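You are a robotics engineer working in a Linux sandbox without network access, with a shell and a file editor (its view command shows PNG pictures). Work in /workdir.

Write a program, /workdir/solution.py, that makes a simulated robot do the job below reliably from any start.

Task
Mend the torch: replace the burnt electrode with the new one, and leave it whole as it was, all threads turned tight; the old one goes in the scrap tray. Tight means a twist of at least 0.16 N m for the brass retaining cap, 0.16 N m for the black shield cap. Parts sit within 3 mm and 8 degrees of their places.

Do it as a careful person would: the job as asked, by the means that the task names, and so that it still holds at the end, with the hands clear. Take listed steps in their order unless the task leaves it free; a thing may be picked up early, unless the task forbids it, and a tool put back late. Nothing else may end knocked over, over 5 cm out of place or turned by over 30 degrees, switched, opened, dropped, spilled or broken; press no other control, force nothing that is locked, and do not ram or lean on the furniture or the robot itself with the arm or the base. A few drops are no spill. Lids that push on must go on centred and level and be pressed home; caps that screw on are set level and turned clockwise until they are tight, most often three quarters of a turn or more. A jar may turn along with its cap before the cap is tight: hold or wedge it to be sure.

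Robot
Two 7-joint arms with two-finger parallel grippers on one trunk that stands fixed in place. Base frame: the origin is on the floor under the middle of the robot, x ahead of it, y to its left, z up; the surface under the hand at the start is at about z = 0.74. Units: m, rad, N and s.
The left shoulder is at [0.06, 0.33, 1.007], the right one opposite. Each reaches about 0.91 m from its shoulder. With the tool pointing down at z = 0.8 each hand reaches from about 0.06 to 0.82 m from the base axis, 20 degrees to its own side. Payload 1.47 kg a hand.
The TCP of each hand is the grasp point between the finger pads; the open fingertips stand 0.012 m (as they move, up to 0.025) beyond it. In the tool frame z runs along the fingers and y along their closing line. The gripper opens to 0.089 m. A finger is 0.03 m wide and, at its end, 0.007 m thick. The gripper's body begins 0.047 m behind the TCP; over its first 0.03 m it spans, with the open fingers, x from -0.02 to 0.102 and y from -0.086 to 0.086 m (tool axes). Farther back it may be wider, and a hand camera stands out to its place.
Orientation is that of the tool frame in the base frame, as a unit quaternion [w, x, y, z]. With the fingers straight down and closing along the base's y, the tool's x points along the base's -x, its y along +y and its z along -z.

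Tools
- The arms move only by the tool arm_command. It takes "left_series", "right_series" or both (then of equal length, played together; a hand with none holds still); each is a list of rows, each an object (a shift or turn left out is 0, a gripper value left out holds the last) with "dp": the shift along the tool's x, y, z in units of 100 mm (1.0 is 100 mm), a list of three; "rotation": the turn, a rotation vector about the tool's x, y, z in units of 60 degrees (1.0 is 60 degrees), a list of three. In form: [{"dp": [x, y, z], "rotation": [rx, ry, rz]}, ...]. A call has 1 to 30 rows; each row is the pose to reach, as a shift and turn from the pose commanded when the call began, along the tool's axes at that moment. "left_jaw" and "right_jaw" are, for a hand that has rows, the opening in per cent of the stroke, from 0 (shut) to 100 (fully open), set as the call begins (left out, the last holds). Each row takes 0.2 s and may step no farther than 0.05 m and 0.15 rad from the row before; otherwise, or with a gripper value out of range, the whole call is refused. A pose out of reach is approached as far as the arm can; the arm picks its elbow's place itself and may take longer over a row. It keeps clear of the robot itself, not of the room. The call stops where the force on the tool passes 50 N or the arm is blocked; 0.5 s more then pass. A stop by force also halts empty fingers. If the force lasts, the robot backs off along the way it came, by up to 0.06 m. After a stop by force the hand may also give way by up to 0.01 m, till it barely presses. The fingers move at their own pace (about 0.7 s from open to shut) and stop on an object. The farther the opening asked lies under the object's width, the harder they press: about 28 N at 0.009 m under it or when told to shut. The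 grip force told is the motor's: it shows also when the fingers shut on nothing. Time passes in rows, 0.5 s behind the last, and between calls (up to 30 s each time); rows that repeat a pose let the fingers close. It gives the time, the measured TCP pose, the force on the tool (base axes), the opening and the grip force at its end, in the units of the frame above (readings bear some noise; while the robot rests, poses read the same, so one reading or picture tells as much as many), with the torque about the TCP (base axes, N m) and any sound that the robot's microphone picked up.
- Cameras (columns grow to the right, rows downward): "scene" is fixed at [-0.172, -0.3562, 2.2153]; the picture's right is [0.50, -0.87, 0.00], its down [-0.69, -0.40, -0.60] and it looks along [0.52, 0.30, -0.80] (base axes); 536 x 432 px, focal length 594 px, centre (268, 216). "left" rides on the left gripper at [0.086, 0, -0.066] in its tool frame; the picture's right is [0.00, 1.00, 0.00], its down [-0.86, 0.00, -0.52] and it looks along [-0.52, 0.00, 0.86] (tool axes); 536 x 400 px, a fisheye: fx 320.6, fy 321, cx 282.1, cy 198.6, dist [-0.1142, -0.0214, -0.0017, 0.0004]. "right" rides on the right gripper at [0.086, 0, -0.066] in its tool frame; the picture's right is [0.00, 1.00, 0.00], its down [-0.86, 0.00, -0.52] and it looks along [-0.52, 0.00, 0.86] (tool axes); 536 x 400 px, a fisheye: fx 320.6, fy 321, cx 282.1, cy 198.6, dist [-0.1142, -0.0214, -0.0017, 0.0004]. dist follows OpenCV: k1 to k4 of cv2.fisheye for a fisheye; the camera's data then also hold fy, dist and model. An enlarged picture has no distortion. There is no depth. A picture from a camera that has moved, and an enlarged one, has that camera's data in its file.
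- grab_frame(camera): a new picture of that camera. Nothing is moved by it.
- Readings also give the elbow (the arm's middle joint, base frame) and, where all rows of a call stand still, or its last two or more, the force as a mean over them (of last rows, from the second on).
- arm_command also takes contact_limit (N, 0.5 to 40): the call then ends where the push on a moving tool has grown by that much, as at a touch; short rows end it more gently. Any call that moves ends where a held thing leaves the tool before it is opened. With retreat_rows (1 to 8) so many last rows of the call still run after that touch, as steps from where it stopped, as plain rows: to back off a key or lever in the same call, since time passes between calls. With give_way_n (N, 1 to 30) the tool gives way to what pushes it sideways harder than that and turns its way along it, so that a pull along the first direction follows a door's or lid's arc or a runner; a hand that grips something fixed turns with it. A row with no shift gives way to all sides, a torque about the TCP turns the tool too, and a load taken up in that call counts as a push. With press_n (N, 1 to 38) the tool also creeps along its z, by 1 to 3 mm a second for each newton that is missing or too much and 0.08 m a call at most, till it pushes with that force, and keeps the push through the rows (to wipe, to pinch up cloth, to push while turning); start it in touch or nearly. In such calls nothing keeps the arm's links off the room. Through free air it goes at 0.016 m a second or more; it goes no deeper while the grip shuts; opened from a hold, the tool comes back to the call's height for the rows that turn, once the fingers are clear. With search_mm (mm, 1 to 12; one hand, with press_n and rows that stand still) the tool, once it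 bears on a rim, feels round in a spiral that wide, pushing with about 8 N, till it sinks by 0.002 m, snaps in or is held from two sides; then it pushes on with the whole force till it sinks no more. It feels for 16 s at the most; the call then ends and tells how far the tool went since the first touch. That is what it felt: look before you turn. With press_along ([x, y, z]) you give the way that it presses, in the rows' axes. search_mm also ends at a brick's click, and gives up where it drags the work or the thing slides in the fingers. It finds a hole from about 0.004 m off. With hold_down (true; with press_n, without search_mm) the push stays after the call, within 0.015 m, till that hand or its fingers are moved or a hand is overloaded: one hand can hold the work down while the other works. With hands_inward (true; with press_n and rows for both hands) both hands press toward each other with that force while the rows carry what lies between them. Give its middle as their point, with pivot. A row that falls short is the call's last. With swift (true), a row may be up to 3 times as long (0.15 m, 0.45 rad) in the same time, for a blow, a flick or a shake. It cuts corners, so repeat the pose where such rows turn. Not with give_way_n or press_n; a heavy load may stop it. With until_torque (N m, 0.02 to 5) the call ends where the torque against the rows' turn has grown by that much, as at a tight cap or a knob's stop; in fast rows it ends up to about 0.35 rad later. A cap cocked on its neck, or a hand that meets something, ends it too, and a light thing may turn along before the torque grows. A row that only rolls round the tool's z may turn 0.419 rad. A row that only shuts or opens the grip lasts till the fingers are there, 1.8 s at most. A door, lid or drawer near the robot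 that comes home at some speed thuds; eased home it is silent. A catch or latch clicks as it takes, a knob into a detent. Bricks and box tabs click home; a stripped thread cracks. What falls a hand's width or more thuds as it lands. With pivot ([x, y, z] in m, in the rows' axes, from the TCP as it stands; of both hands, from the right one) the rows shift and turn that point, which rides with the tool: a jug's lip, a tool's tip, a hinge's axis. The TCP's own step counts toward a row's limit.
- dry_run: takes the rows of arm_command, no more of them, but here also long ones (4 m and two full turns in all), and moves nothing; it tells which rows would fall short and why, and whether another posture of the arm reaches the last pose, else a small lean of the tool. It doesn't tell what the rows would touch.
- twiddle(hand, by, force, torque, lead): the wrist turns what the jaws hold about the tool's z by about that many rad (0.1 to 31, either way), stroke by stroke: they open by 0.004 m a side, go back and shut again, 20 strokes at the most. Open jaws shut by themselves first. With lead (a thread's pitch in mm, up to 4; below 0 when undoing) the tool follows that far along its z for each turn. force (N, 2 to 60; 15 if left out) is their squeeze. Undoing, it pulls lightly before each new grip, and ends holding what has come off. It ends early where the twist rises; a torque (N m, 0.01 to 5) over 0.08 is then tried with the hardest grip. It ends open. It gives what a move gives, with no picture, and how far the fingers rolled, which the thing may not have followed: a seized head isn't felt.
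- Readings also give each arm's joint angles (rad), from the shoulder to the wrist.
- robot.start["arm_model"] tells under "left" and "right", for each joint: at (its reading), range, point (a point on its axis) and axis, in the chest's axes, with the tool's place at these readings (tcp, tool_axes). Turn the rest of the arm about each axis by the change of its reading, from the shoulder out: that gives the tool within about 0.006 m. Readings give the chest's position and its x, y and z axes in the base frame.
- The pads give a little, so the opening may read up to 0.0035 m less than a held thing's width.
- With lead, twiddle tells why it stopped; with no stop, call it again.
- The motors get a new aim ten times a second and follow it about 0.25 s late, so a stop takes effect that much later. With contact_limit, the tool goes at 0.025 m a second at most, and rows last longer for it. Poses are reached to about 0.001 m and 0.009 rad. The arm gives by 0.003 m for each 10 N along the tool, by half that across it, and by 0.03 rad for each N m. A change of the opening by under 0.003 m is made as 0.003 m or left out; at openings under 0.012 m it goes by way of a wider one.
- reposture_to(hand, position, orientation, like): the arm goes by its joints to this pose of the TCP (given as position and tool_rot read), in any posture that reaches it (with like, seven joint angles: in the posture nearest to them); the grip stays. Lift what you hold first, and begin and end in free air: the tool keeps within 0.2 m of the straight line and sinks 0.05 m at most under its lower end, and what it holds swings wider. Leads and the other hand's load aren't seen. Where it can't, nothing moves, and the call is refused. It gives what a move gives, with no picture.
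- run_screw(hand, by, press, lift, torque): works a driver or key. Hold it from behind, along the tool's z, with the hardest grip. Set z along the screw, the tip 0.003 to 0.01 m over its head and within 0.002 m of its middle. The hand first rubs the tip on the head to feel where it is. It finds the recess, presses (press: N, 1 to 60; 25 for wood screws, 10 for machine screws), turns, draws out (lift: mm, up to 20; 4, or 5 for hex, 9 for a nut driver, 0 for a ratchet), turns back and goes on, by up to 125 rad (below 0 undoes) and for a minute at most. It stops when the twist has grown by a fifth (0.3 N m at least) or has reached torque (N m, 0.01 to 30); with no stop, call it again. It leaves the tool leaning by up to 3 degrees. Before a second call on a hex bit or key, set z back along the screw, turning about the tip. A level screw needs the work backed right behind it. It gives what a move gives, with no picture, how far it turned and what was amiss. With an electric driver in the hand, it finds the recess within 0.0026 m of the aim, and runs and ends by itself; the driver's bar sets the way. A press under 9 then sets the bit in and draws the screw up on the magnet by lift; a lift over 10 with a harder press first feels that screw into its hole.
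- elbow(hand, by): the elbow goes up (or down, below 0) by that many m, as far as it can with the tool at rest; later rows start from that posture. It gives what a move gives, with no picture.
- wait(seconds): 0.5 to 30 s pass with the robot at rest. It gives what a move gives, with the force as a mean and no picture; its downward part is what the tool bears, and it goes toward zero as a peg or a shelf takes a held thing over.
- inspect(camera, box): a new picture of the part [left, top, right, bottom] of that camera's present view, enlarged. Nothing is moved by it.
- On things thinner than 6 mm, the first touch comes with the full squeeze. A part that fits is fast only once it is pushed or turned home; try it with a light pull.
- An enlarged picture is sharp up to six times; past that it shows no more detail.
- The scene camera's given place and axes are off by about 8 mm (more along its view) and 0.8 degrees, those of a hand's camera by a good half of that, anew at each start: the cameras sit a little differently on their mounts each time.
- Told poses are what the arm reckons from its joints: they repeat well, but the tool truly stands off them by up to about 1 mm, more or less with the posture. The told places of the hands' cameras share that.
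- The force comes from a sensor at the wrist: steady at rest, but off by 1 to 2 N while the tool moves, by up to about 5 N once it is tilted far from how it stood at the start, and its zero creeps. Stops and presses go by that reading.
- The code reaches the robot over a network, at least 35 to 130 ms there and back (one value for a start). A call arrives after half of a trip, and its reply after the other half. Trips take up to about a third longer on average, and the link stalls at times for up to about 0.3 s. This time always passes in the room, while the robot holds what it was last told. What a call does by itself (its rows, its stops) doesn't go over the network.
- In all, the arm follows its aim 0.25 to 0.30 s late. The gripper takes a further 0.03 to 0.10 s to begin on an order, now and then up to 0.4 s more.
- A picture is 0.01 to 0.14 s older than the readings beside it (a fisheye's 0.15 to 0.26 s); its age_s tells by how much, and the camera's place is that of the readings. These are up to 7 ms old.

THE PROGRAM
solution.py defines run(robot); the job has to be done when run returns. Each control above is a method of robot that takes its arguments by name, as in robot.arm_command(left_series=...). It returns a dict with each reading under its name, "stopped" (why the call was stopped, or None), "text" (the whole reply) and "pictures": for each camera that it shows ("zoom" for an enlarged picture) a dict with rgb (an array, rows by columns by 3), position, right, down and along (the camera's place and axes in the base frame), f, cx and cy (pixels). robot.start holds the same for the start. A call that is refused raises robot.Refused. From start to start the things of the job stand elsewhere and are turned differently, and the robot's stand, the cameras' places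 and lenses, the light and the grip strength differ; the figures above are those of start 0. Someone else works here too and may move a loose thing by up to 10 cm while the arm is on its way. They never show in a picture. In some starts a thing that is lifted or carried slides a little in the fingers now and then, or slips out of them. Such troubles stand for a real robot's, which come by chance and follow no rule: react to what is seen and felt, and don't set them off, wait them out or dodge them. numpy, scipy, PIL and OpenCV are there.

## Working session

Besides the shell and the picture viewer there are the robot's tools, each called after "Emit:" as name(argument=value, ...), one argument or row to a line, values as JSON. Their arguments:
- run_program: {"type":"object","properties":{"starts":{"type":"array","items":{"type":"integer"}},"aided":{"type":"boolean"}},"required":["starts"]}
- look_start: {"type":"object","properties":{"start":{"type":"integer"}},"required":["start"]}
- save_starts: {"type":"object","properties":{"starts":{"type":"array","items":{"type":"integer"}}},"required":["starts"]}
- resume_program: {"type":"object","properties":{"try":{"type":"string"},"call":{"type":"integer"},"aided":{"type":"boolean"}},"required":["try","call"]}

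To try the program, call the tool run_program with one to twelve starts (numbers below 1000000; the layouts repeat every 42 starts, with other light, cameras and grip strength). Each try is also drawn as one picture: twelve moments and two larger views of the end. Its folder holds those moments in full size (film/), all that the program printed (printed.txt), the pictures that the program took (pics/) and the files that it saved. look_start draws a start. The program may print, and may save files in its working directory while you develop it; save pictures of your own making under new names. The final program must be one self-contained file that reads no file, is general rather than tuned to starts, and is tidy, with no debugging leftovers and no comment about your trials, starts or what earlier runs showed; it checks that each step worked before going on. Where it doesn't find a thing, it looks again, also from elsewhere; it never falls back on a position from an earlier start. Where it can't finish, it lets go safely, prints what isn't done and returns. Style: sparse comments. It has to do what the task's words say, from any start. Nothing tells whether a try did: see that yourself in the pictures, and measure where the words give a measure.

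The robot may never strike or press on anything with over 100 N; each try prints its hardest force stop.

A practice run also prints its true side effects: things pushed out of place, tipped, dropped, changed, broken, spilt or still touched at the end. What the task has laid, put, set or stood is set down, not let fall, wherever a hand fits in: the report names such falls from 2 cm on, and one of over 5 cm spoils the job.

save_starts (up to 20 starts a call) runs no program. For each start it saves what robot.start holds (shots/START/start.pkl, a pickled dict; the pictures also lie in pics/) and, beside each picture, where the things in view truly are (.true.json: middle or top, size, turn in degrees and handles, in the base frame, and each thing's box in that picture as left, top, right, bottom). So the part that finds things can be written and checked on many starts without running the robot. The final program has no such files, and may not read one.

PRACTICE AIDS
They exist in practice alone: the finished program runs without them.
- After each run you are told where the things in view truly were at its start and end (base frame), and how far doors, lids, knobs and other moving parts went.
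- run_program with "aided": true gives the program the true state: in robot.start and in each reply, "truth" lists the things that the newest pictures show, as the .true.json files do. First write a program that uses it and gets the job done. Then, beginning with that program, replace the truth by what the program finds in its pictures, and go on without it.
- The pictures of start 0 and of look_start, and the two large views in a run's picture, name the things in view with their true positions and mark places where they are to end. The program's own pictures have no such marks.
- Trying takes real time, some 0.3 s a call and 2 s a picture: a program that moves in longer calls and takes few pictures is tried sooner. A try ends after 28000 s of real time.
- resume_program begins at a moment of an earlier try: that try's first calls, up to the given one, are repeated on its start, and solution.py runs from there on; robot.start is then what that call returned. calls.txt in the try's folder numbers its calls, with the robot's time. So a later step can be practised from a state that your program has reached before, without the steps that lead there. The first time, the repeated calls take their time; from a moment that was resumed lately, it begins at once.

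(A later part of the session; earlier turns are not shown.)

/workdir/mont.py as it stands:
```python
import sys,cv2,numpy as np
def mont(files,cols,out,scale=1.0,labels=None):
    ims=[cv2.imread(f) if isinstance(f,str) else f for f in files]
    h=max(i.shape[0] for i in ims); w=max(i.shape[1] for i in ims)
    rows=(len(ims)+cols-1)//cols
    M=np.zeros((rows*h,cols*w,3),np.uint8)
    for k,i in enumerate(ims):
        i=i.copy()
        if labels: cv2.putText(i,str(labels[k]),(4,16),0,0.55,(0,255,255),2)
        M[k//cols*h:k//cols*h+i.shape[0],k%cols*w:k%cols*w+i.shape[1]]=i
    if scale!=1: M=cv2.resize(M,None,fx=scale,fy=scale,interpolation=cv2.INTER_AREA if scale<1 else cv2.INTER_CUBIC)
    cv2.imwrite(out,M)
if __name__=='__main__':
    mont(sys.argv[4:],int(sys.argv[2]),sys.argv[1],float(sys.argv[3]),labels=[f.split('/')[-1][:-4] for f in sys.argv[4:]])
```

View /workdir/v/a.png

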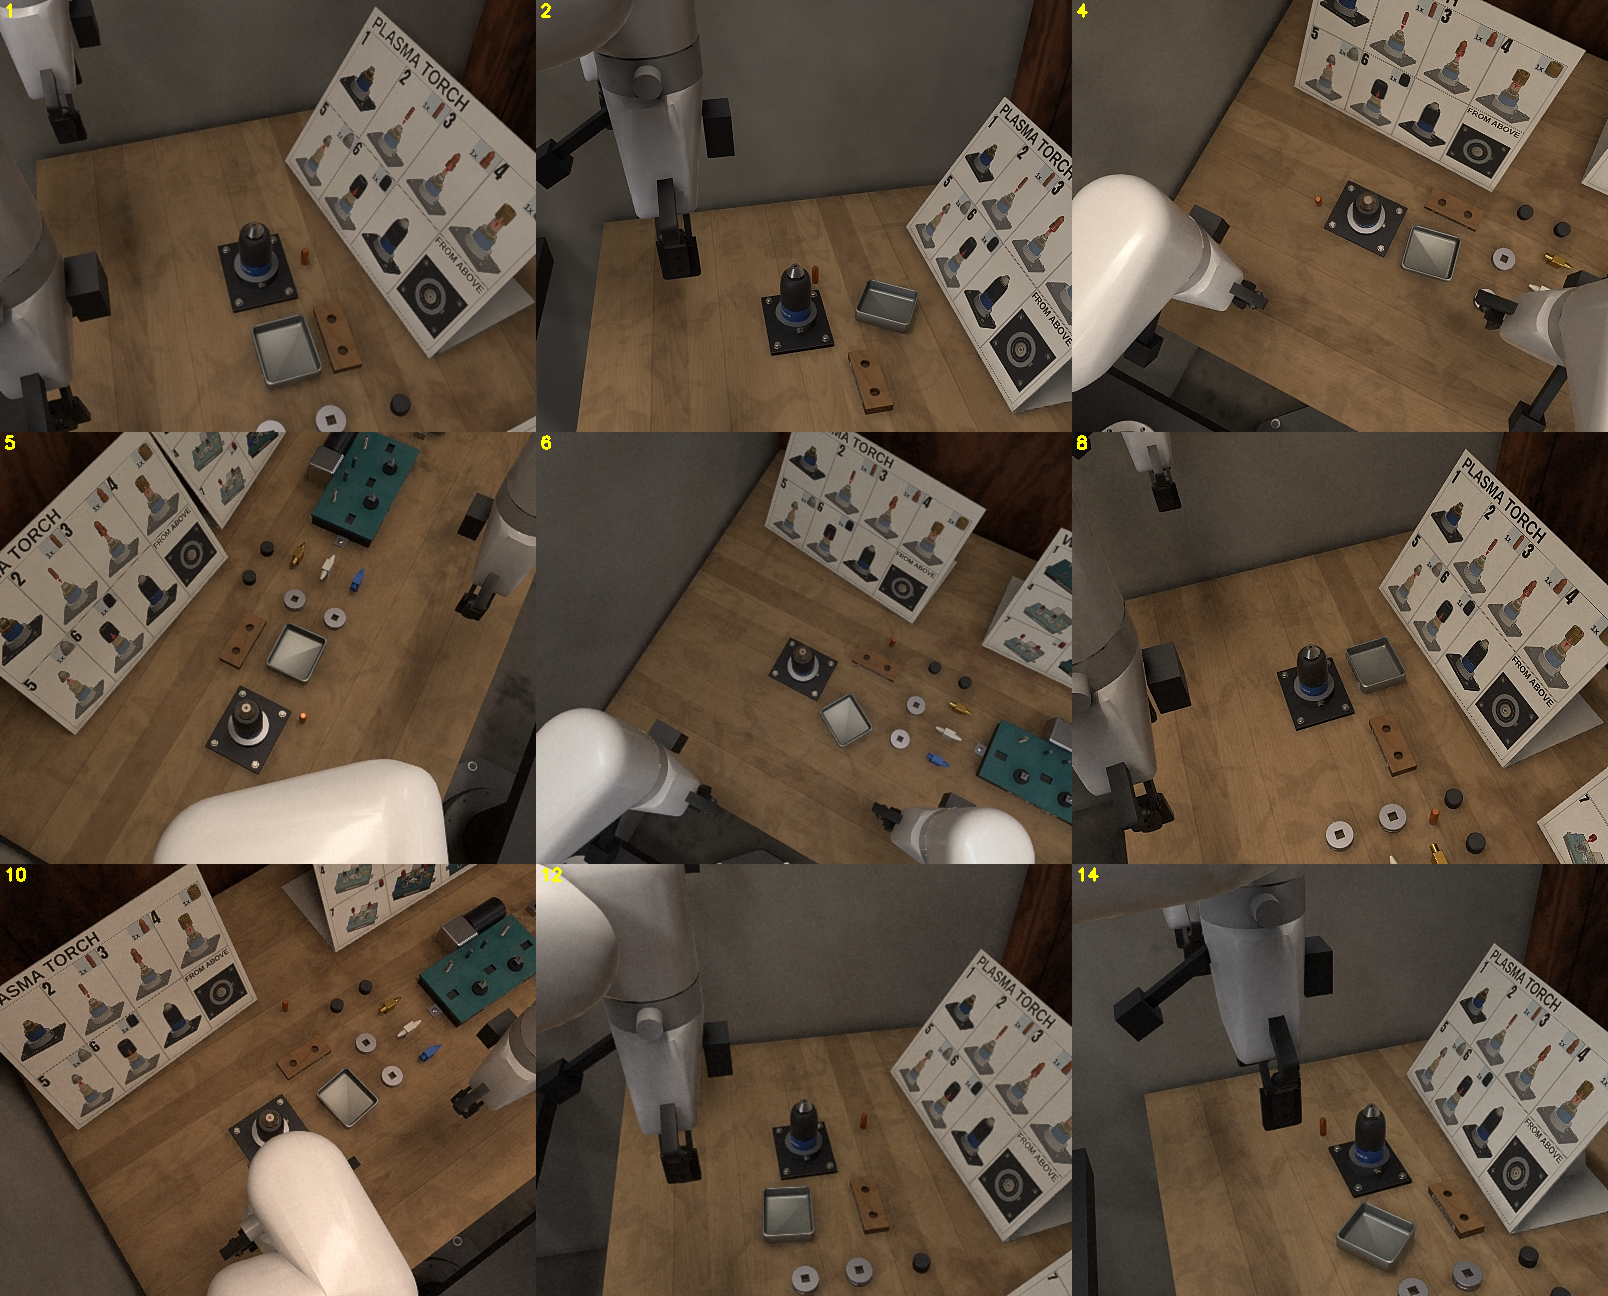

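View /workdir/v/b.png

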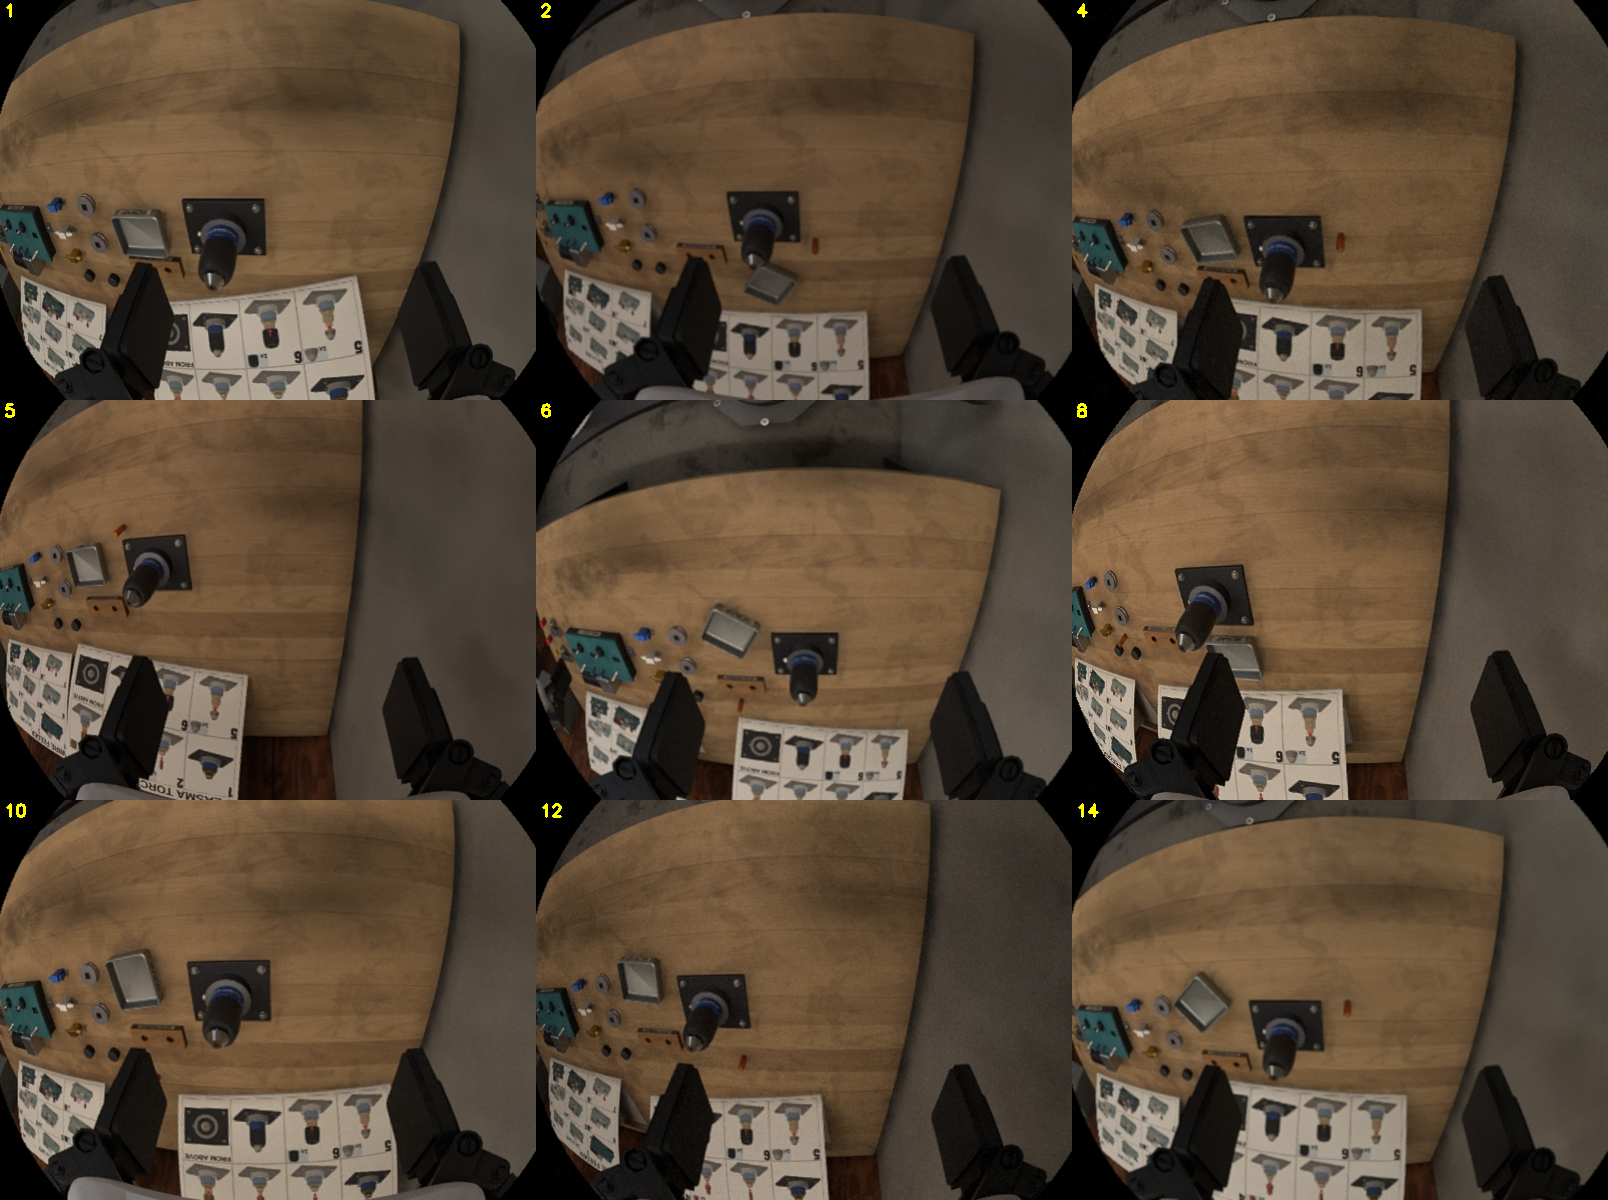

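```bash
cd /workdir; cat > solution.py <<'E'
import numpy as np
def run(robot):
    print(robot.start.get('truth'))
    for box in ([290,0,536,200],[330,50,450,180],[400,110,536,280],[280,100,400,240],[360,190,500,340],[210,210,330,320],[240,290,380,400]):
        r=robot.inspect(camera='scene',box=box)
        print(r['text'], r['pictures']['zoom']['rgb'].shape)
    r=robot.inspect(camera='left',box=[170,180,290,310])
    print(r['text'], {k:v for k,v in r['pictures']['zoom'].items() if k!='rgb'})
E
```

```text
(no output)
```

Emit:
run_program(
  starts=[1],
  aided=true,
)

```text
start 1: the program ran to its end; ended at 1 s after 8 calls; force stops 0; side effects: none; picture: runs/005_start1/film.png
truly, at the start (base frame, m): new electrode middle [0.676, 0.21, 0.758], turned 14.0 degrees; torch shield middle [0.6, 0.21, 0.85], turned -90.0 degrees; black shield cap middle [0.6, 0.21, 0.82], turned -90.0 degrees; plasma scrap top [0.608, 0.068, 0.744], turned -88.0 degrees; drive roll middle [0.56, -0.038, 0.747], turned -90.0 degrees; blue wire guide middle [0.555, -0.124, 0.755], turned -90.0 degrees; white wire guide middle [0.615, -0.12, 0.755], turned -90.0 degrees; scrap tray middle [0.608, 0.068, 0.752], turned -88.0 degrees; drive roll middle [0.64, -0.038, 0.747], turned -90.0 degrees; brass wire guide middle [0.675, -0.123, 0.755], turned -90.0 degrees
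truly, at the end (base frame, m): new electrode middle [0.676, 0.21, 0.758], turned 14.0 degrees; torch shield middle [0.6, 0.21, 0.85], turned -90.0 degrees; black shield cap middle [0.6, 0.21, 0.82], turned -90.0 degrees; plasma scrap top [0.608, 0.068, 0.744], turned -88.0 degrees; drive roll middle [0.56, -0.038, 0.747], turned -90.0 degrees; blue wire guide middle [0.555, -0.124, 0.755], turned -90.0 degrees; white wire guide middle [0.615, -0.12, 0.755], turned -90.0 degrees; scrap tray middle [0.608, 0.068, 0.752], turned -88.0 degrees; drive roll middle [0.64, -0.038, 0.747], turned -90.0 degrees; brass wire guide middle [0.675, -0.123, 0.755], turned -90.0 degrees
[{'name': 'new electrode', 'centre': [0.676, 0.21, 0.758], 'size': [0.012, 0.012, 0.036], 'yaw': 14.0, 'tilt': 0, 'foot_top_z': [0.74, 0.776]}, {'name': 'torch shield', 'centre': [0.6, 0.21, 0.85], 'size': [0.033, 0.033, 0.031], 'yaw': -90.0, 'tilt': 0, 'foot_top_z': [0.834, 0.865]}, {'name': 'black shield cap', 'centre': [0.6, 0.21, 0.82], 'size': [0.048, 0.048, 0.054], 'yaw': -90.0, 'tilt': 0, 'foot_top_z': [0.793, 0.847]}, {'name': 'plasma scrap', 'top': [0.608, 0.068, 0.744], 'size': [0.084, 0.074], 'yaw': -88.0}, {'name': 'drive roll', 'centre': [0.56, -0.038, 0.747], 'size': [0.04, 0.04, 0.014], 'yaw': -90.0, 'tilt': 0, 'foot_top_z': [0.74, 0.754]}, {'name': 'blue wire guide', 'centre': [0.555, -0.124, 0.755], 'size': [0.048, 0.014, 0.03], 'yaw': -90.0, 'tilt': 0, 'foot_top_z': [0.74, 0.77]}, {'name': 'white wire guide', 'centre': [0.615, -0.12, 0.755], 'size': [0.056, 0.014, 0.03], 'yaw': -90.0, 'tilt': 0, 'foot_top_z': [0.74, 0.77]}, {'name': 'scrap tray', 'centre': [0.608, 0.068, 0.752], 'size': [0.09, 0.08, 0.025], 'yaw': -88.0, 'tilt': 0, 'foot_top_z': [0.74, 0.765]}, {'name': 'drive roll',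 'centre': [0.64, -0.038, 0.747], 'size': [0.04, 0.04, 0.014], 'yaw': -90.0, 'tilt': 0, 'foot_top_z': [0.74, 0.754]}, {'name': 'brass wire guide', 'centre': [0.675, -0.123, 0.755], 'size': [0.051, 0.014, 0.03], 'yaw': -90.0, 'tilt': 0, 'foot_top_z': [0.74, 0.77]}]
2.16 times; it has an f, cx and cy of its own (432, 536, 3)
3.32 times; it has an f, cx and cy of its own (432, 536, 3)
2.54 times; it has an f, cx and cy of its own (432, 536, 3)
3.09 times; it has an f, cx and cy of its own (432, 536, 3)
2.88 times; it has an f, cx and cy of its own (432, 536, 3)
3.93 times; it has an f, cx and cy of its own (432, 536, 3)
3.83 times; it has an f, cx and cy of its own (432, 536, 3)
3.68 times; it has an f, cx and cy of its own {'position': array([0.3197, 0.2951, 1.1248]), 'right': array([ 1.1e-03,  1.0e+00, -5.0e-04]), 'down': array([ 8.541e-01, -7.000e-04,  5.201e-01]), 'along': array([ 0.5201, -0.0009, -0.8541]), 'f': 1181.0, 'cx': 486.1, 'cy': 72.4, 'age_s': 0.241}
```

```bash
cd /workdir; ls -R runs/005_start1; python3 mont.py v/a.png 3 1 runs/005_start1/pics/*zoom.png
```

```text
runs/005_start1:
calls.txt
film
film.png
pics
printed.txt
solution.py

runs/005_start1/film:
00_0s.png
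01_0s.png
02_0s.png
03_0s.png
04_0s.png
05_0s.png
06_1s.png
07_1s.png
08_1s.png
09_1s.png
10_1s.png
11_1s.png

runs/005_start1/pics:
000_left.json
000_left.png
000_right.json
000_right.png
000_scene.json
000_scene.png
001_zoom.json
001_zoom.png
002_zoom.json
002_zoom.png
003_zoom.json
003_zoom.png
004_zoom.json
004_zoom.png
005_zoom.json
005_zoom.png
006_zoom.json
006_zoom.png
007_zoom.json
007_zoom.png
008_zoom.json
008_zoom.png
```

View /workdir/v/a.png

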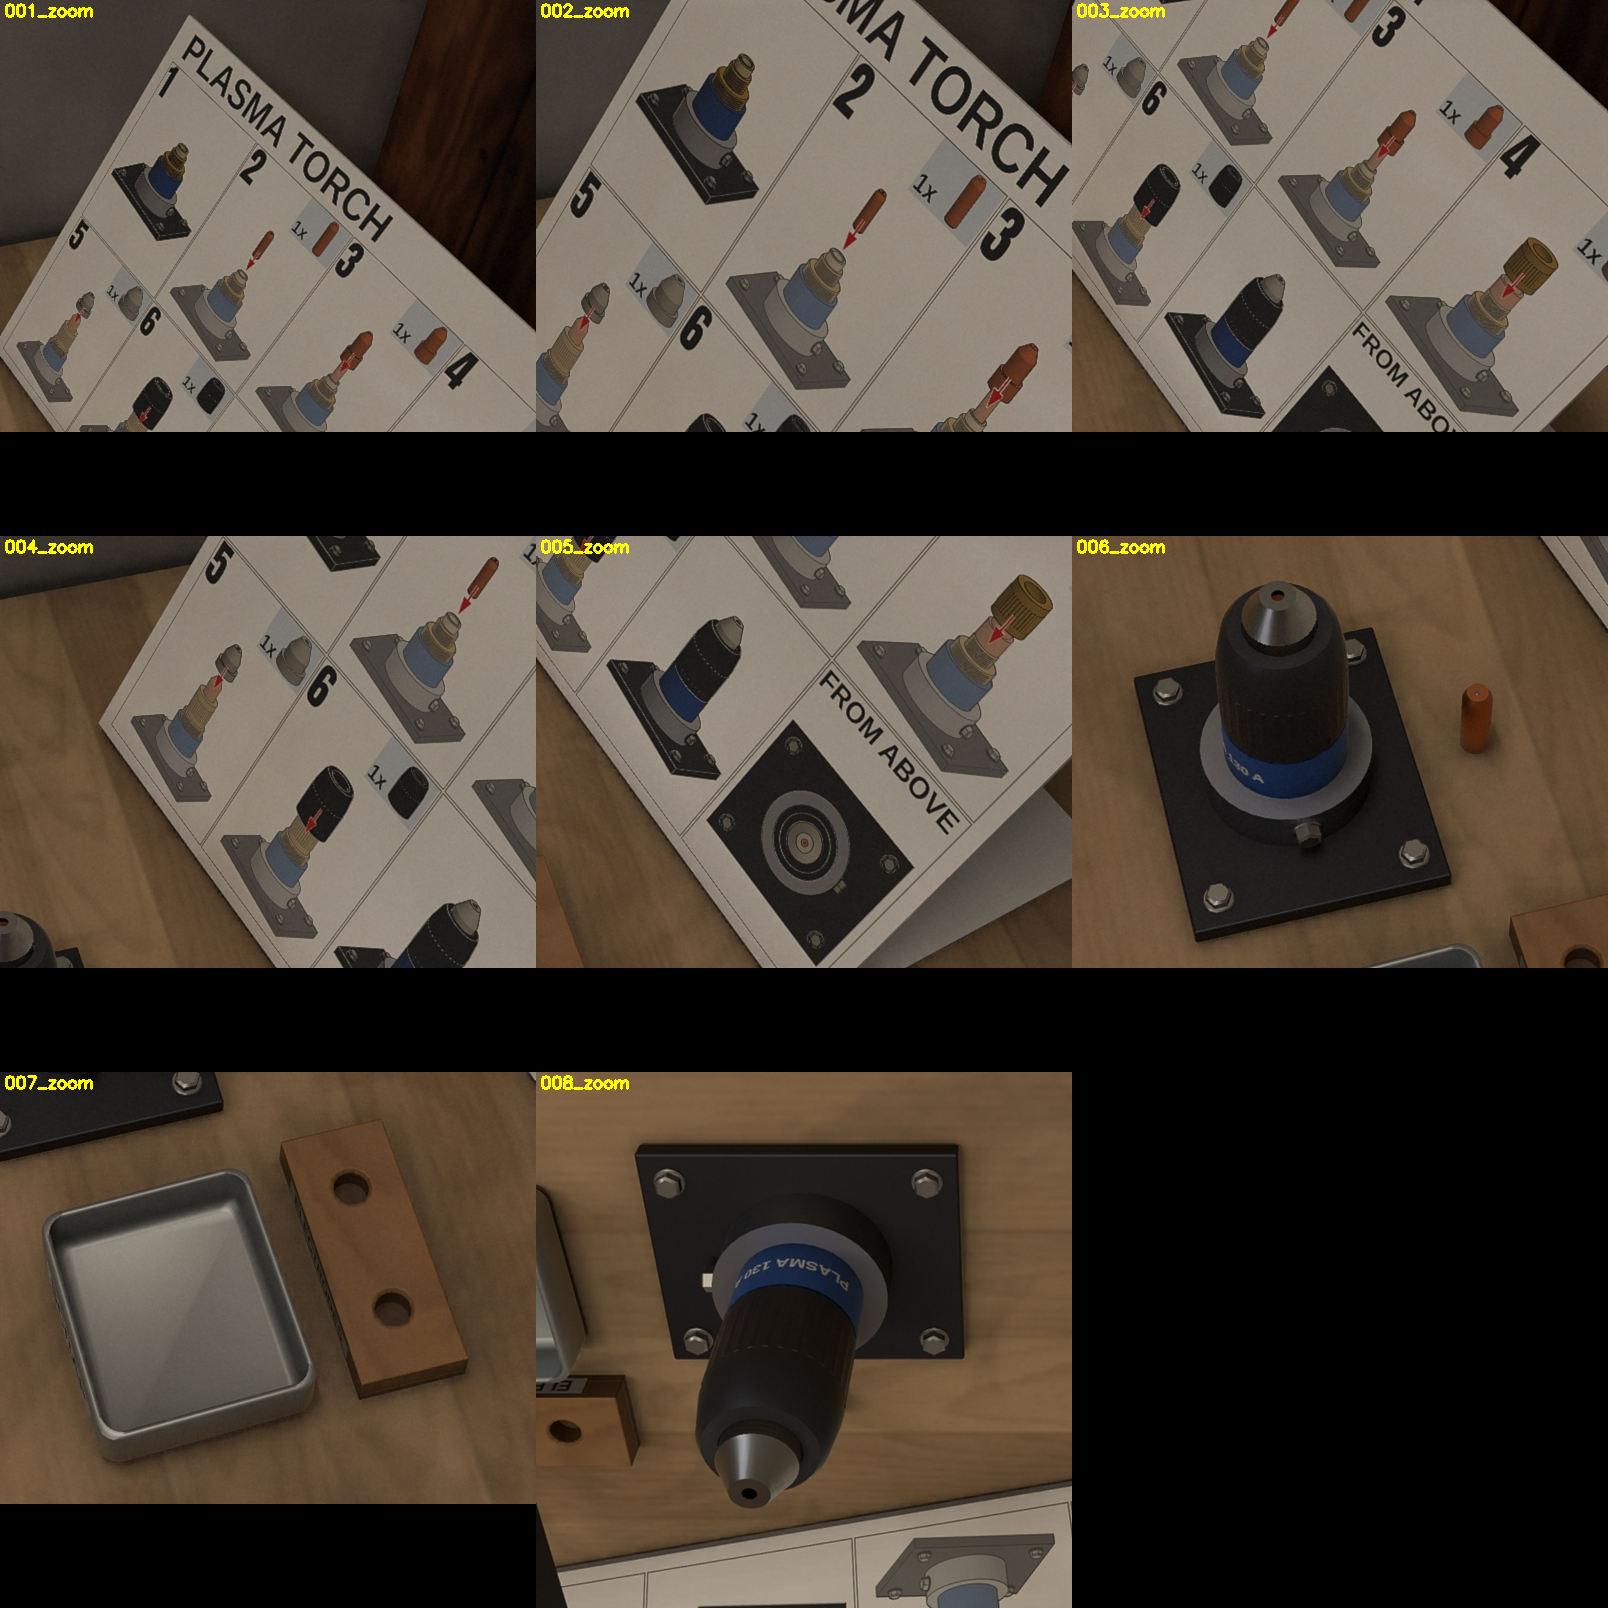

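```bash
cd /workdir; cat > devlib.py <<'E'
import numpy as np, json, pickle
from scipy.spatial.transform import Rotation as Rot
np.set_printoptions(precision=4, suppress=True, linewidth=160)
def qmat(q): return Rot.from_quat([q[1],q[2],q[3],q[0]]).as_matrix()
DOWN=np.diag([-1.,1.,-1.])
def down(yaw=0,tilt=0):
    return Rot.from_euler('z',yaw,degrees=True).as_matrix()@Rot.from_euler('y',-tilt,degrees=True).as_matrix()@DOWN
class Dev:
    def __init__(s,robot,hand='left'):
        s.r=robot; s.h=hand; s.last=dict(robot.start); s.n=0; s.log=[]
    def keep(s,r,tag=''):
        s.last.update(r); s.n+=1
        h=s.h
        if h+'_position' in r:
            R=qmat(r[h+'_tool_rot']); yaw=np.degrees(np.arctan2(-R[1,0],-R[0,0]))
            print(s.n,tag,'t',r.get('t'),'p',r[h+'_position'],'yaw %.1f'%yaw,'z',R[:,2].round(3),'F',r[h+'_force'],'T',r[h+'_wrist_torque'],'w',r[h+'_gripper_width'],r[h+'_gripper_force'],'q7',r[h+'_joint angles'][6],'STOP %s'%r['stopped'] if r['stopped'] else '')
        return r
    @property
    def p(s): return np.array(s.last[s.h+'_position'])
    @property
    def R(s): return qmat(s.last[s.h+'_tool_rot'])
    def rows(s,p,R,step=0.04,astep=0.14,hold=0):
        d=s.R.T@(np.array(p)-s.p); w=Rot.from_matrix(s.R.T@R).as_rotvec()
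        n=max(1,int(np.ceil(max(np.linalg.norm(d)/step,np.linalg.norm(w)/astep))))
        return [dict(dp=list(d*k/n*10),rotation=list(w*k/n/(np.pi/3))) for k in list(range(1,n+1))+[n]*hold]
    def cmd(s,rows,jaw=None,tag='',**kw):
        kw[s.h+'_series']=rows
        if jaw is not None: kw[s.h+'_jaw']=float(np.clip(jaw/0.089*100,0,100))
        return s.keep(s.r.arm_command(**kw),tag)
    def move(s,p,R=None,jaw=None,step=0.04,tag='move',hold=0,**kw):
        return s.cmd(s.rows(p,s.R if R is None else R,step,hold=hold),jaw,tag,**kw)
    def go(s,p,R=None,jaw=None,step=0.04):
        R=s.R if R is None else R
        s.move(p,R,jaw,step); return s.move(p,R,tag='fix')
    def jaw(s,w,n=1): return s.cmd([{}]*n,w,'jaw')
    def truth(s,r=None,names=None):
        for t in (r or s.last).get('truth',[]):
            if any(k in t['name'] for k in('wire','roll','scrap')): continue
            print('    ',t)
    def thing(s,name,r=None):
        return [t for t in (r or s.last)['truth'] if t['name']==name][0]
    def px(s,pic,P):
        d=np.array(P)-pic['position']; x,y,z=d@pic['right'],d@pic['down'],d@pic['along']
        if pic.get('model')=='fisheye':
            r=np.hypot(x,y); th=np.arctan2(r,z); k=pic['dist']
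            td=th*(1+k[0]*th**2+k[1]*th**4+k[2]*th**6+k[3]*th**8)
            return np.array([pic['cx']+pic['f']*td*x/r,pic['cy']+pic['fy']*td*y/r])
        return np.array([pic['cx']+pic['f']*x/z,pic['cy']+pic['f']*y/z])
    def zoom(s,cam,P,half):
        if cam=='scene': pic=s.r.start['pictures']['scene'] if 'scene' in s.r.start.get('pictures',{}) else s.r.grab_frame(camera='scene')['pictures']['scene']
        else:
            pic=dict(f=320.6,fy=321,cx=282.1,cy=198.6,dist=[-0.1142,-0.0214,-0.0017,0.0004],model='fisheye')
            R=qmat(s.last[cam+'_tool_rot']); pic['position']=np.array(s.last[cam+'_position'])+R@[0.086,0,-0.066]
            pic['right']=R@[0,1,0]; pic['down']=R@[-.856,0,-.517]; pic['along']=R@[-.517,0,.856]
        u,v=s.px(pic,P)
        return s.r.inspect(camera=cam,box=[int(max(0,u-half*1.25)),int(max(0,v-half)),int(min(535,u+half*1.25)),int(min(399,v+half))])
E
cat > mk.sh <<'E'
#!/bin/bash
cat devlib.py - > solution.py
E
chmod +x mk.sh; ./mk.sh <<'E'
def run(robot):
    d=Dev(robot)
    c=np.array(d.thing('black shield cap')['centre'])
    r=d.go([c[0],c[1],0.90],down(0))
    print(r.keys(), r['pictures'].keys()); print(r['text'])
    d.zoom('left',[c[0],c[1],0.83],100)
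    d.go([c[0],c[1],0.825],down(0))
    r=d.jaw(0.03); print(r['text'])
    d.keep(robot.wait(seconds=0.5))
    r=d.keep(robot.twiddle(hand='left',by=-6.3,force=30,lead=-2)); print(r['text'])
    r=robot.grab_frame(camera='left'); d.truth(r)
    d.zoom('scene',[c[0],c[1],0.83],60)
E
```

```text
(no output)
```

Emit:
run_program(
  starts=[1],
  aided=true,
)

```text
start 1: the program ran to its end; ended at 43 s after 10 calls; force stops 0; side effects: none; picture: runs/006_start1/film.png
truly, at the start (base frame, m): new electrode middle [0.676, 0.21, 0.758], turned 14.0 degrees; torch shield middle [0.6, 0.21, 0.85], turned -90.0 degrees; black shield cap middle [0.6, 0.21, 0.82], turned -90.0 degrees; plasma scrap top [0.608, 0.068, 0.744], turned -88.0 degrees; drive roll middle [0.56, -0.038, 0.747], turned -90.0 degrees; blue wire guide middle [0.555, -0.124, 0.755], turned -90.0 degrees; white wire guide middle [0.615, -0.12, 0.755], turned -90.0 degrees; scrap tray middle [0.608, 0.068, 0.752], turned -88.0 degrees; drive roll middle [0.64, -0.038, 0.747], turned -90.0 degrees; brass wire guide middle [0.675, -0.123, 0.755], turned -90.0 degrees
truly, at the end (base frame, m): new electrode middle [0.676, 0.21, 0.758], turned 14.0 degrees; torch shield middle [0.6, 0.21, 0.85], turned -90.0 degrees; black shield cap middle [0.6, 0.21, 0.822], turned -88.0 degrees; plasma scrap top [0.608, 0.068, 0.744], turned -88.0 degrees; scrap tray middle [0.608, 0.068, 0.752], turned -88.0 degrees; leaflet middle [0.844, 0.238, 0.873], turned -77.0 degrees; drive roll middle [0.56, -0.038, 0.747], turned -90.0 degrees; drive roll middle [0.64, -0.038, 0.747], turned -90.0 degrees; black roll knob middle [0.735, -0.04, 0.749], turned -90.0 degrees; white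 wire guide middle [0.615, -0.12, 0.755], turned -90.0 degrees; blue wire guide middle [0.555, -0.124, 0.755], turned -90.0 degrees; brass wire guide middle [0.675, -0.123, 0.755], turned -90.0 degrees; black roll knob middle [0.735, -0.11, 0.749], turned -90.0 degrees
479
left_gripper_force: 27.3
left_joint angles: [0.531, 0.471, -0.346, 1.871, 0.206, 0.833, -3.061]
left_elbow: [0.2221, 0.256, 1.246]
right_position: [0.3903, -0.0284, 1.0638]
right_tool_rot: [-0.001, 0.0, 1.0, 0.0]
right_force: [0.1, -0.1, 0.0]
right_mean force: [0.01, 0.03, -0.06]
right_wrist_torque: [0.01, 0.02, -0.01]
right_gripper_width: 0.0887
right_gripper_force: 0.1
right_joint angles: [0.639, -0.11, 0.094, 1.883, 0.01, 1.368, -2.41]
right_elbow: [0.0729, -0.3139, 1.304]
left joints allow a turn about the tool's z of: [0.0, -6.283]
chest position: [-0.0002, 0.0002, 1.0069]
chest axes: [[1.0, 0.0, 0.0], [0.0, 1.0, 0.0], [0.0, 0.0, 1.0]]
6  t 9.0 p [0.6003, 0.2101, 0.8252] yaw -0.1 z [ 0.002  0.002 -1.   ] F [-0.2, 2.5, 0.6] T [0.03, -0.01, 0.01] w 0.0479 27.6 q7 -3.061 
7  t 42.8 p [0.5998, 0.21, 0.8278] yaw -179.3 z [ 0.004  0.002 -1.   ] F [-0.2, 0.5, 0.0] T [-0.08, -0.04, 0.0] w 0.0712 0.1 q7 -0.017 
t: 42.8
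left_position: [0.5998, 0.21, 0.8278]
left_tool_rot: [-0.001, 1.0, 0.006, 0.002]
left_force: [-0.2, 0.5, 0.0]
left_mean force: [-0.14, 0.38, -0.02]
left_wrist_torque: [-0.08, -0.04, 0.0]
left_gripper_width: 0.0712
left_gripper_force: 0.1
left_joint angles: [0.757, 0.522, -0.604, 1.866, 0.377, 0.867, -0.017]
left_elbow: [0.214, 0.2259, 1.239]
right_position: [0.3904, -0.0284, 1.0638]
right_tool_rot: [-0.001, 0.0, 1.0, 0.0]
right_force: [-0.1, -0.1, -0.1]
right_mean force: [-0.03, -0.09, -0.17]
right_wrist_torque: [0.02, -0.01, 0.0]
right_gripper_width: 0.0887
right_gripper_force: 0.1
right_joint angles: [0.639, -0.11, 0.094, 1.883, 0.01, 1.368, -2.41]
right_elbow: [0.0729, -0.3139, 1.304]
chest position: [-0.0002, 0.0002, 1.0069]
chest axes: [[1.0, 0.0, 0.0], [0.0, 1.0, 0.0], [0.0, 0.0, 1.0]]
fingers rolled: -6.301
strokes: 4
     {'name': 'new electrode', 'centre': [0.676, 0.21, 0.758], 'size': [0.012, 0.012, 0.036], 'yaw': 14.0, 'tilt': 0, 'foot_top_z': [0.74, 0.776]}
     {'name': 'copper nozzle', 'centre': [0.6, 0.21, 0.837], 'size': [0.025, 0.025, 0.046], 'yaw': -90.0, 'tilt': 0, 'foot_top_z': [0.814, 0.86]}
     {'name': 'torch shield', 'centre': [0.6, 0.21, 0.85], 'size': [0.033, 0.033, 0.031], 'yaw': -90.0, 'tilt': 0, 'foot_top_z': [0.834, 0.865]}
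     {'name': 'black shield cap', 'centre': [0.6, 0.21, 0.822], 'size': [0.048, 0.048, 0.054], 'yaw': -88.0, 'tilt': 0, 'foot_top_z': [0.795, 0.849]}
     {'name': 'leaflet', 'centre': [0.844, 0.238, 0.873], 'size': [0.42, 0.193, 0.265], 'yaw': -77.0, 'tilt': 0, 'foot_top_z': [0.74, 1.005]}
```

```bash
cd /workdir; head -c 3800 runs/006_start1/printed.txt; cat runs/006_start1/calls.txt | cut -c1-200; ls runs/006_start1/pics; python3 mont.py v/a.png 3 1 runs/006_start1/pics/00[1-9]*.png
```

```text
1 move t 2.8 p [0.5994, 0.2103, 0.901] yaw -0.1 z [ 0.002  0.002 -1.   ] F [-0.1, 0.5, 0.0] T [-0.06, -0.03, 0.01] w 0.0887 0.0 q7 -3.032 
2 fix t 4.3 p [0.6006, 0.2098, 0.899] yaw -0.1 z [ 0.002  0.002 -1.   ] F [-0.1, 0.3, 0.3] T [-0.05, -0.03, 0.0] w 0.0887 0.0 q7 -3.033 
dict_keys(['stopped', 'text', 't', 'left_position', 'left_tool_rot', 'left_force', 'left_wrist_torque', 'left_gripper_width', 'left_gripper_force', 'left_joint angles', 'left_elbow', 'right_position', 'right_tool_rot', 'right_force', 'right_wrist_torque', 'right_gripper_width', 'right_gripper_force', 'right_joint angles', 'right_elbow', "left joints allow a turn about the tool's z of", 'chest position', 'chest axes', 'truth', 'pictures']) dict_keys([])
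t: 4.3
left_position: [0.6006, 0.2098, 0.899]
left_tool_rot: [0.001, 0.001, 1.0, 0.001]
left_force: [-0.1, 0.3, 0.3]
left_wrist_torque: [-0.05, -0.03, 0.0]
left_gripper_width: 0.0887
left_gripper_force: 0.0
left_joint angles: [0.565, 0.365, -0.393, 1.799, 0.161, 1.007, -3.033]
left_elbow: [0.197, 0.2671, 1.2628]
right_position: [0.3904, -0.0284, 1.0638]
right_tool_rot: [-0.001, 0.0, 1.0, 0.0]
right_force: [0.3, -0.1, 0.0]
right_wrist_torque: [0.01, 0.04, 0.01]
right_gripper_width: 0.0887
right_gripper_force: 0.0
right_joint angles: [0.639, -0.11, 0.094, 1.883, 0.01, 1.368, -2.41]
right_elbow: [0.0729, -0.3139, 1.304]
left joints allow a turn about the tool's z of: [0.0, -6.283]
chest position: [-0.0002, 0.0002, 1.0069]
chest axes: [[1.0, 0.0, 0.0], [0.0, 1.0, 0.0], [0.0, 0.0, 1.0]]
3 move t 5.5 p [0.5994, 0.2101, 0.8249] yaw 0.3 z [-0.008 -0.006 -1.   ] F [-0.3, 0.1, -0.2] T [-0.01, -0.05, 0.0] w 0.0887 0.0 q7 -3.063 
4 fix t 6.3 p [0.6002, 0.2091, 0.825] yaw -0.1 z [ 0.002  0.002 -1.   ] F [-0.3, 0.4, -0.3] T [-0.04, -0.05, -0.01] w 0.0887 0.1 q7 -3.063 
5 jaw t 7.9 p [0.6003, 0.2101, 0.8252] yaw -0.1 z [ 0.002  0.002 -1.   ] F [-0.4, 1.9, 0.6] T [0.0, -0.03, 0.0] w 0.0479 27.3 q7 -3.061 
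t: 7.9
left_position: [0.6003, 0.2101, 0.8252]
left_tool_rot: [0.001, 0.001, 1.0, 0.001]
left_force: [-0.4, 1.9, 0.6]
left_mean force: [-0.33, 0.87, 0.33]
left_wrist_torque: [0.0, -0.03, 0.0]
left_gripper_width: 0.0479
left_gripper_force: 27.3
left_joint angles: [0.531, 0.471, -0.346, 1.871, 0.206, 0.833, -3.061]
left_elbow: [0.2221, 0.256, 1.246]
right_position: [0.3903, -0.0284, 1.0638]
right_tool_rot: [-0.001, 0.0, 1.0, 0.0]
right_force: [0.1, -0.1, 0.0]
right_mean force: [0.01, 0.03, -0.06]
right_wrist_torque: [0.01, 0.02, -0.01]
right_gripper_width: 0.0887
right_gripper_force: 0.1
right_joint angles: [0.639, -0.11, 0.094, 1.883, 0.01, 1.368, -2.41]
right_elbow: [0.0729, -0.3139, 1.304]
left joints allow a turn about the tool's z of: [0.0, -6.283]
chest position: [-0.0002, 0.0002, 1.0069]
chest axes: [[1.0, 0.0, 0.0], [0.0, 1.0, 0.0], [0.0, 0.0, 1.0]]
6  t 9.0 p [0.6003, 0.2101, 0.8252] yaw -0.1 z [ 0.002  0.002 -1.   ] F [-0.2, 2.5, 0.6] T [0.03, -0.01, 0.01] w 0.0479 27.6 q7 -3.061 
7  t 42.8 p [0.5998, 0.21, 0.8278] yaw -179.3 z [ 0.004  0.002 -1.   ] F [-0.2, 0.5, 0.0] T [-0.08, -0.04, 0.0] w 0.0712 0.1 q7 -0.017 
t: 42.8
left_position: [0.5998, 0.21, 0.8278]
left_tool_rot: [-0.001, 1.0, 0.006, 0.002]
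left_force: [-0.2, 0.5, 0.0]
left_mean force: [-0.14, 0.38, -0.02]
left_wrist_torque: [-0.08, -0.04, 0.0]
left_gripper_width: 0.0712
left_gripper_force: 0.1
left_joint angles: [0.757, 0.522, -0.604, 1.866, 0.377, 0.867, -0.017]
left_elbow: [0.214, 0.2259, 1.239]
right_position: [0.3904, -0.0284, 1.0638]
right_tool_rot: [-0.001, 0.0, 1.0, 0.0]
right_force: [-0.1, -0.1, -0.1]
right_mean force: [-0.03, -0.09, -0.17]
right_wrist_torque: [0.02, -0.01, 0.0]
right_gripper_width: 0.0887
right_gripper_force: 0.1
right_joint angles: [0.639, -0.11, 0.094, 1.883, 0.01, 1.368, -2.41]
right_elbow: [0.0729, -0.3139, 1.304]
chest positio1 2.8 s arm_command
2 4.3 s arm_command
3 4.4 s inspect
4 5.5 s arm_command
5 6.3 s arm_command
6 7.9 s arm_command
7 9.0 s wait
8 42.8 s twiddle
9 42.8 s grab_frame
10 42.9 s inspect
000_left.json
000_left.png
000_right.json
000_right.png
000_scene.json
000_scene.png
003_zoom.json
003_zoom.png
011_left.json
011_left.png
012_zoom.json
012_zoom.png
```

View /workdir/v/a.png

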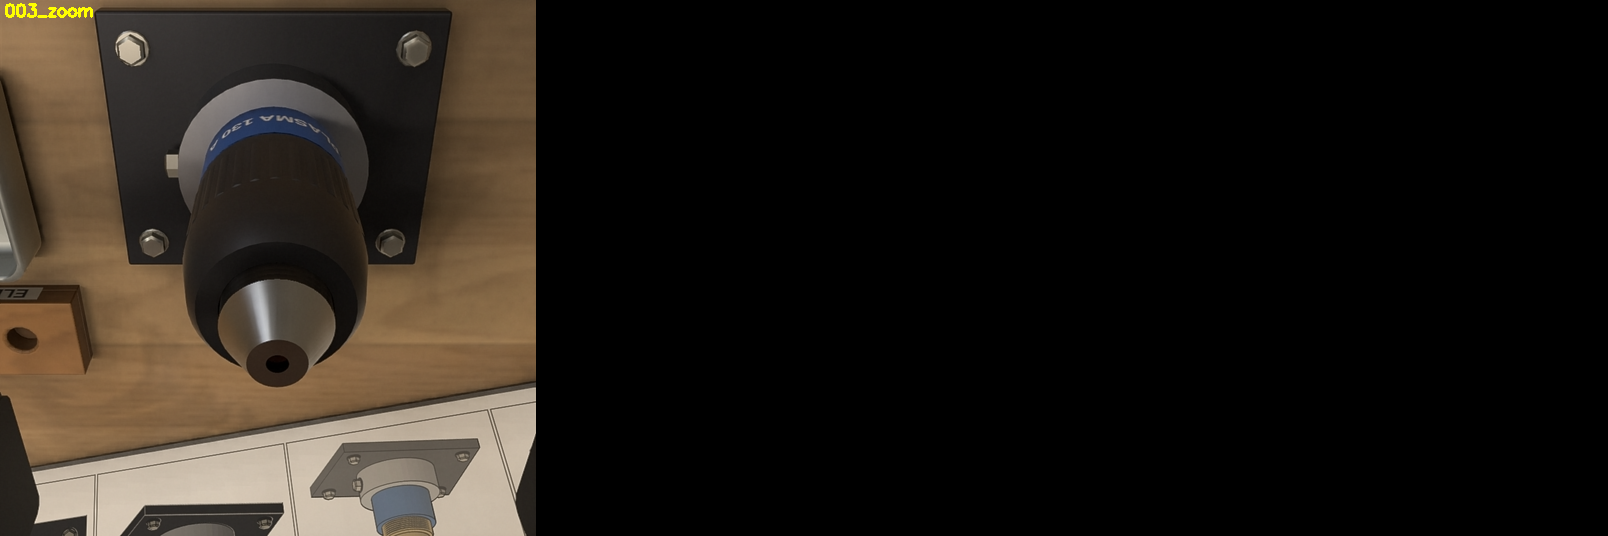

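```bash
cd /workdir; python3 - <<'E'
s=open('devlib.py').read()
s=s.replace("s.n=0; s.log=[]","s.n=0; s.log=[]; s.sync()")
s=s.replace("    def keep(s,r,tag=''):","    def sync(s): s.cp=s.p; s.cR=s.R\n    def extra(s,r):\n        print('    ',[l for l in r['text'].split('\\n') if not l.startswith(('left_','right_','chest','t:'))])\n    def keep(s,r,tag=''):")
s=s.replace("d=s.R.T@(np.array(p)-s.p); w=Rot.from_matrix(s.R.T@R).as_rotvec()","d=s.cR.T@(np.array(p)-s.cp); w=Rot.from_matrix(s.cR.T@R).as_rotvec()")
s=s.replace("        return s.keep(s.r.arm_command(**kw),tag)","""        r=s.keep(s.r.arm_command(**kw),tag)
        if r['stopped'] or 'press_n' in kw or 'give_way_n' in kw: s.sync(); s.extra(r)
        else:
            s.cp=s.cp+s.cR@np.array(rows[-1].get('dp',[0,0,0]))/10; s.cR=s.cR@Rot.from_rotvec(np.array(rows[-1].get('rotation',[0,0,0]))*np.pi/3).as_matrix()
        return r
    def tw(s,**kw):
        r=s.keep(s.r.twiddle(hand=s.h,**kw),'twiddle'); s.extra(r); s.sync(); return r
    def wait(s,t=0.5): return s.keep(s.r.wait(seconds=t),'wait')
    def look(s,cam=None):
        r=s.r.grab_frame(camera=cam or s.h); s.last['truth']=r.get('truth',[]); s.truth(r); return r""")
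s=s.replace("s.rows(p,s.R if R is None else R,step,hold=hold)","s.rows(p,s.cR if R is None else R,step,hold=hold)")
s=s.replace("""        R=s.R if R is None else R
        s.move(p,R,jaw,step); return s.move(p,R,tag='fix')""","""        return s.move(p,R,jaw,step,hold=1)""")
s=s.replace("('wire','roll','scrap')","('wire','roll','scrap','leaflet')")
s=s.replace("print('    ',t)","print('    ',*t.values())")
open('devlib.py','w').write(s)
E
./mk.sh <<'E'
def run(robot):
    d=Dev(robot)
    c=np.array([.6,.21,.82])
    r=d.tw(by=-20,force=30,lead=-2)
    d.look()
    d.zoom('scene',[c[0],c[1],0.83],60)
    d.move(d.cp+[0,0,0.09],step=0.01,contact_limit=10)
    d.look()
    d.zoom('scene',[c[0],c[1],0.85],60)
E
```

```text
(no output)
```

Emit:
resume_program(
  try="runs/006_start1",
  call=8,
  aided=true,
)

```text
start 1: the program ran to its end; ended at 114 s after 8 calls; force stops 0; side effects: plasma outer is still touched; picture: runs/007_start1/film.png
truly, at the start (base frame, m): new electrode middle [0.676, 0.21, 0.758], turned 14.0 degrees; torch shield middle [0.6, 0.21, 0.85], turned -90.0 degrees; black shield cap middle [0.6, 0.21, 0.82], turned -90.0 degrees; plasma scrap top [0.608, 0.068, 0.744], turned -88.0 degrees; drive roll middle [0.56, -0.038, 0.747], turned -90.0 degrees; blue wire guide middle [0.555, -0.124, 0.755], turned -90.0 degrees; white wire guide middle [0.615, -0.12, 0.755], turned -90.0 degrees; scrap tray middle [0.608, 0.068, 0.752], turned -88.0 degrees; drive roll middle [0.64, -0.038, 0.747], turned -90.0 degrees; brass wire guide middle [0.675, -0.123, 0.755], turned -90.0 degrees
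truly, at the end (base frame, m): new electrode middle [0.676, 0.21, 0.758], turned 14.0 degrees; torch shield middle [0.599, 0.21, 0.85], turned -89.0 degrees; brass retaining cap middle [0.6, 0.21, 0.819], turned -90.0 degrees; black shield cap middle [0.599, 0.21, 0.92], turned 82.0 degrees; plasma scrap top [0.608, 0.068, 0.744], turned -88.0 degrees; scrap tray middle [0.608, 0.068, 0.752], turned -88.0 degrees; leaflet middle [0.844, 0.238, 0.873], turned -77.0 degrees; drive roll middle [0.56, -0.038, 0.747], turned -90.0 degrees; drive roll middle [0.64, -0.038, 0.747], turned -90.0 degrees; black roll knob middle [0.735, -0.04, 0.749], turned -90.0 degrees; blue wire guide middle [0.555, -0.124, 0.755], turned -90.0 degrees; white wire guide middle [0.615, -0.12, 0.755], turned -90.0 degrees; brass wire guide middle [0.675, -0.123, 0.755], turned -90.0 degrees; black roll knob middle [0.735, -0.11, 0.749], turned -90.0 degrees
1 twiddle t 109.7 p [0.5997, 0.2103, 0.8367] yaw -8.8 z [-0.009 -0.009 -1.   ] F [-0.1, 0.5, -0.8] T [-0.08, -0.03, 0.0] w 0.0479 27.5 q7 2.909 STOP it has come off its thread and is still held
     ['fingers rolled: -15.533', 'strokes: 6', 'stopped: it has come off its thread and is still held']
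     new electrode [0.676, 0.21, 0.758] [0.012, 0.012, 0.036] 14.0 0 [0.74, 0.776]
     torch shield [0.599, 0.21, 0.85] [0.033, 0.033, 0.031] -89.0 0 [0.834, 0.865]
     black shield cap [0.599, 0.21, 0.829] [0.048, 0.048, 0.054] 82.0 0 [0.802, 0.857]
2 move t 114.1 p [0.5995, 0.2111, 0.9272] yaw -8.8 z [-0.009 -0.009 -1.   ] F [-0.4, 0.2, -0.6] T [-0.02, -0.06, -0.01] w 0.0479 27.4 q7 2.985 
     new electrode [0.676, 0.21, 0.758] [0.012, 0.012, 0.036] 14.0 0 [0.74, 0.776]
     torch shield [0.599, 0.21, 0.85] [0.033, 0.033, 0.031] -89.0 0 [0.834, 0.865]
     brass retaining cap [0.6, 0.21, 0.819] [0.034, 0.034, 0.031] -90.0 0 [0.803, 0.834]
     black shield cap [0.599, 0.21, 0.92] [0.048, 0.048, 0.054] 82.0 0 [0.893, 0.947]
```

```bash
cd /workdir; ls runs/007_start1/pics; python3 mont.py v/a.png 2 1 $(ls runs/007_start1/pics/*.png | tail -4)
```

```text
014_left.json
014_left.png
015_scene.json
015_scene.png
016_zoom.json
016_zoom.png
018_left.json
018_left.png
019_scene.json
019_scene.png
020_zoom.json
020_zoom.png
```

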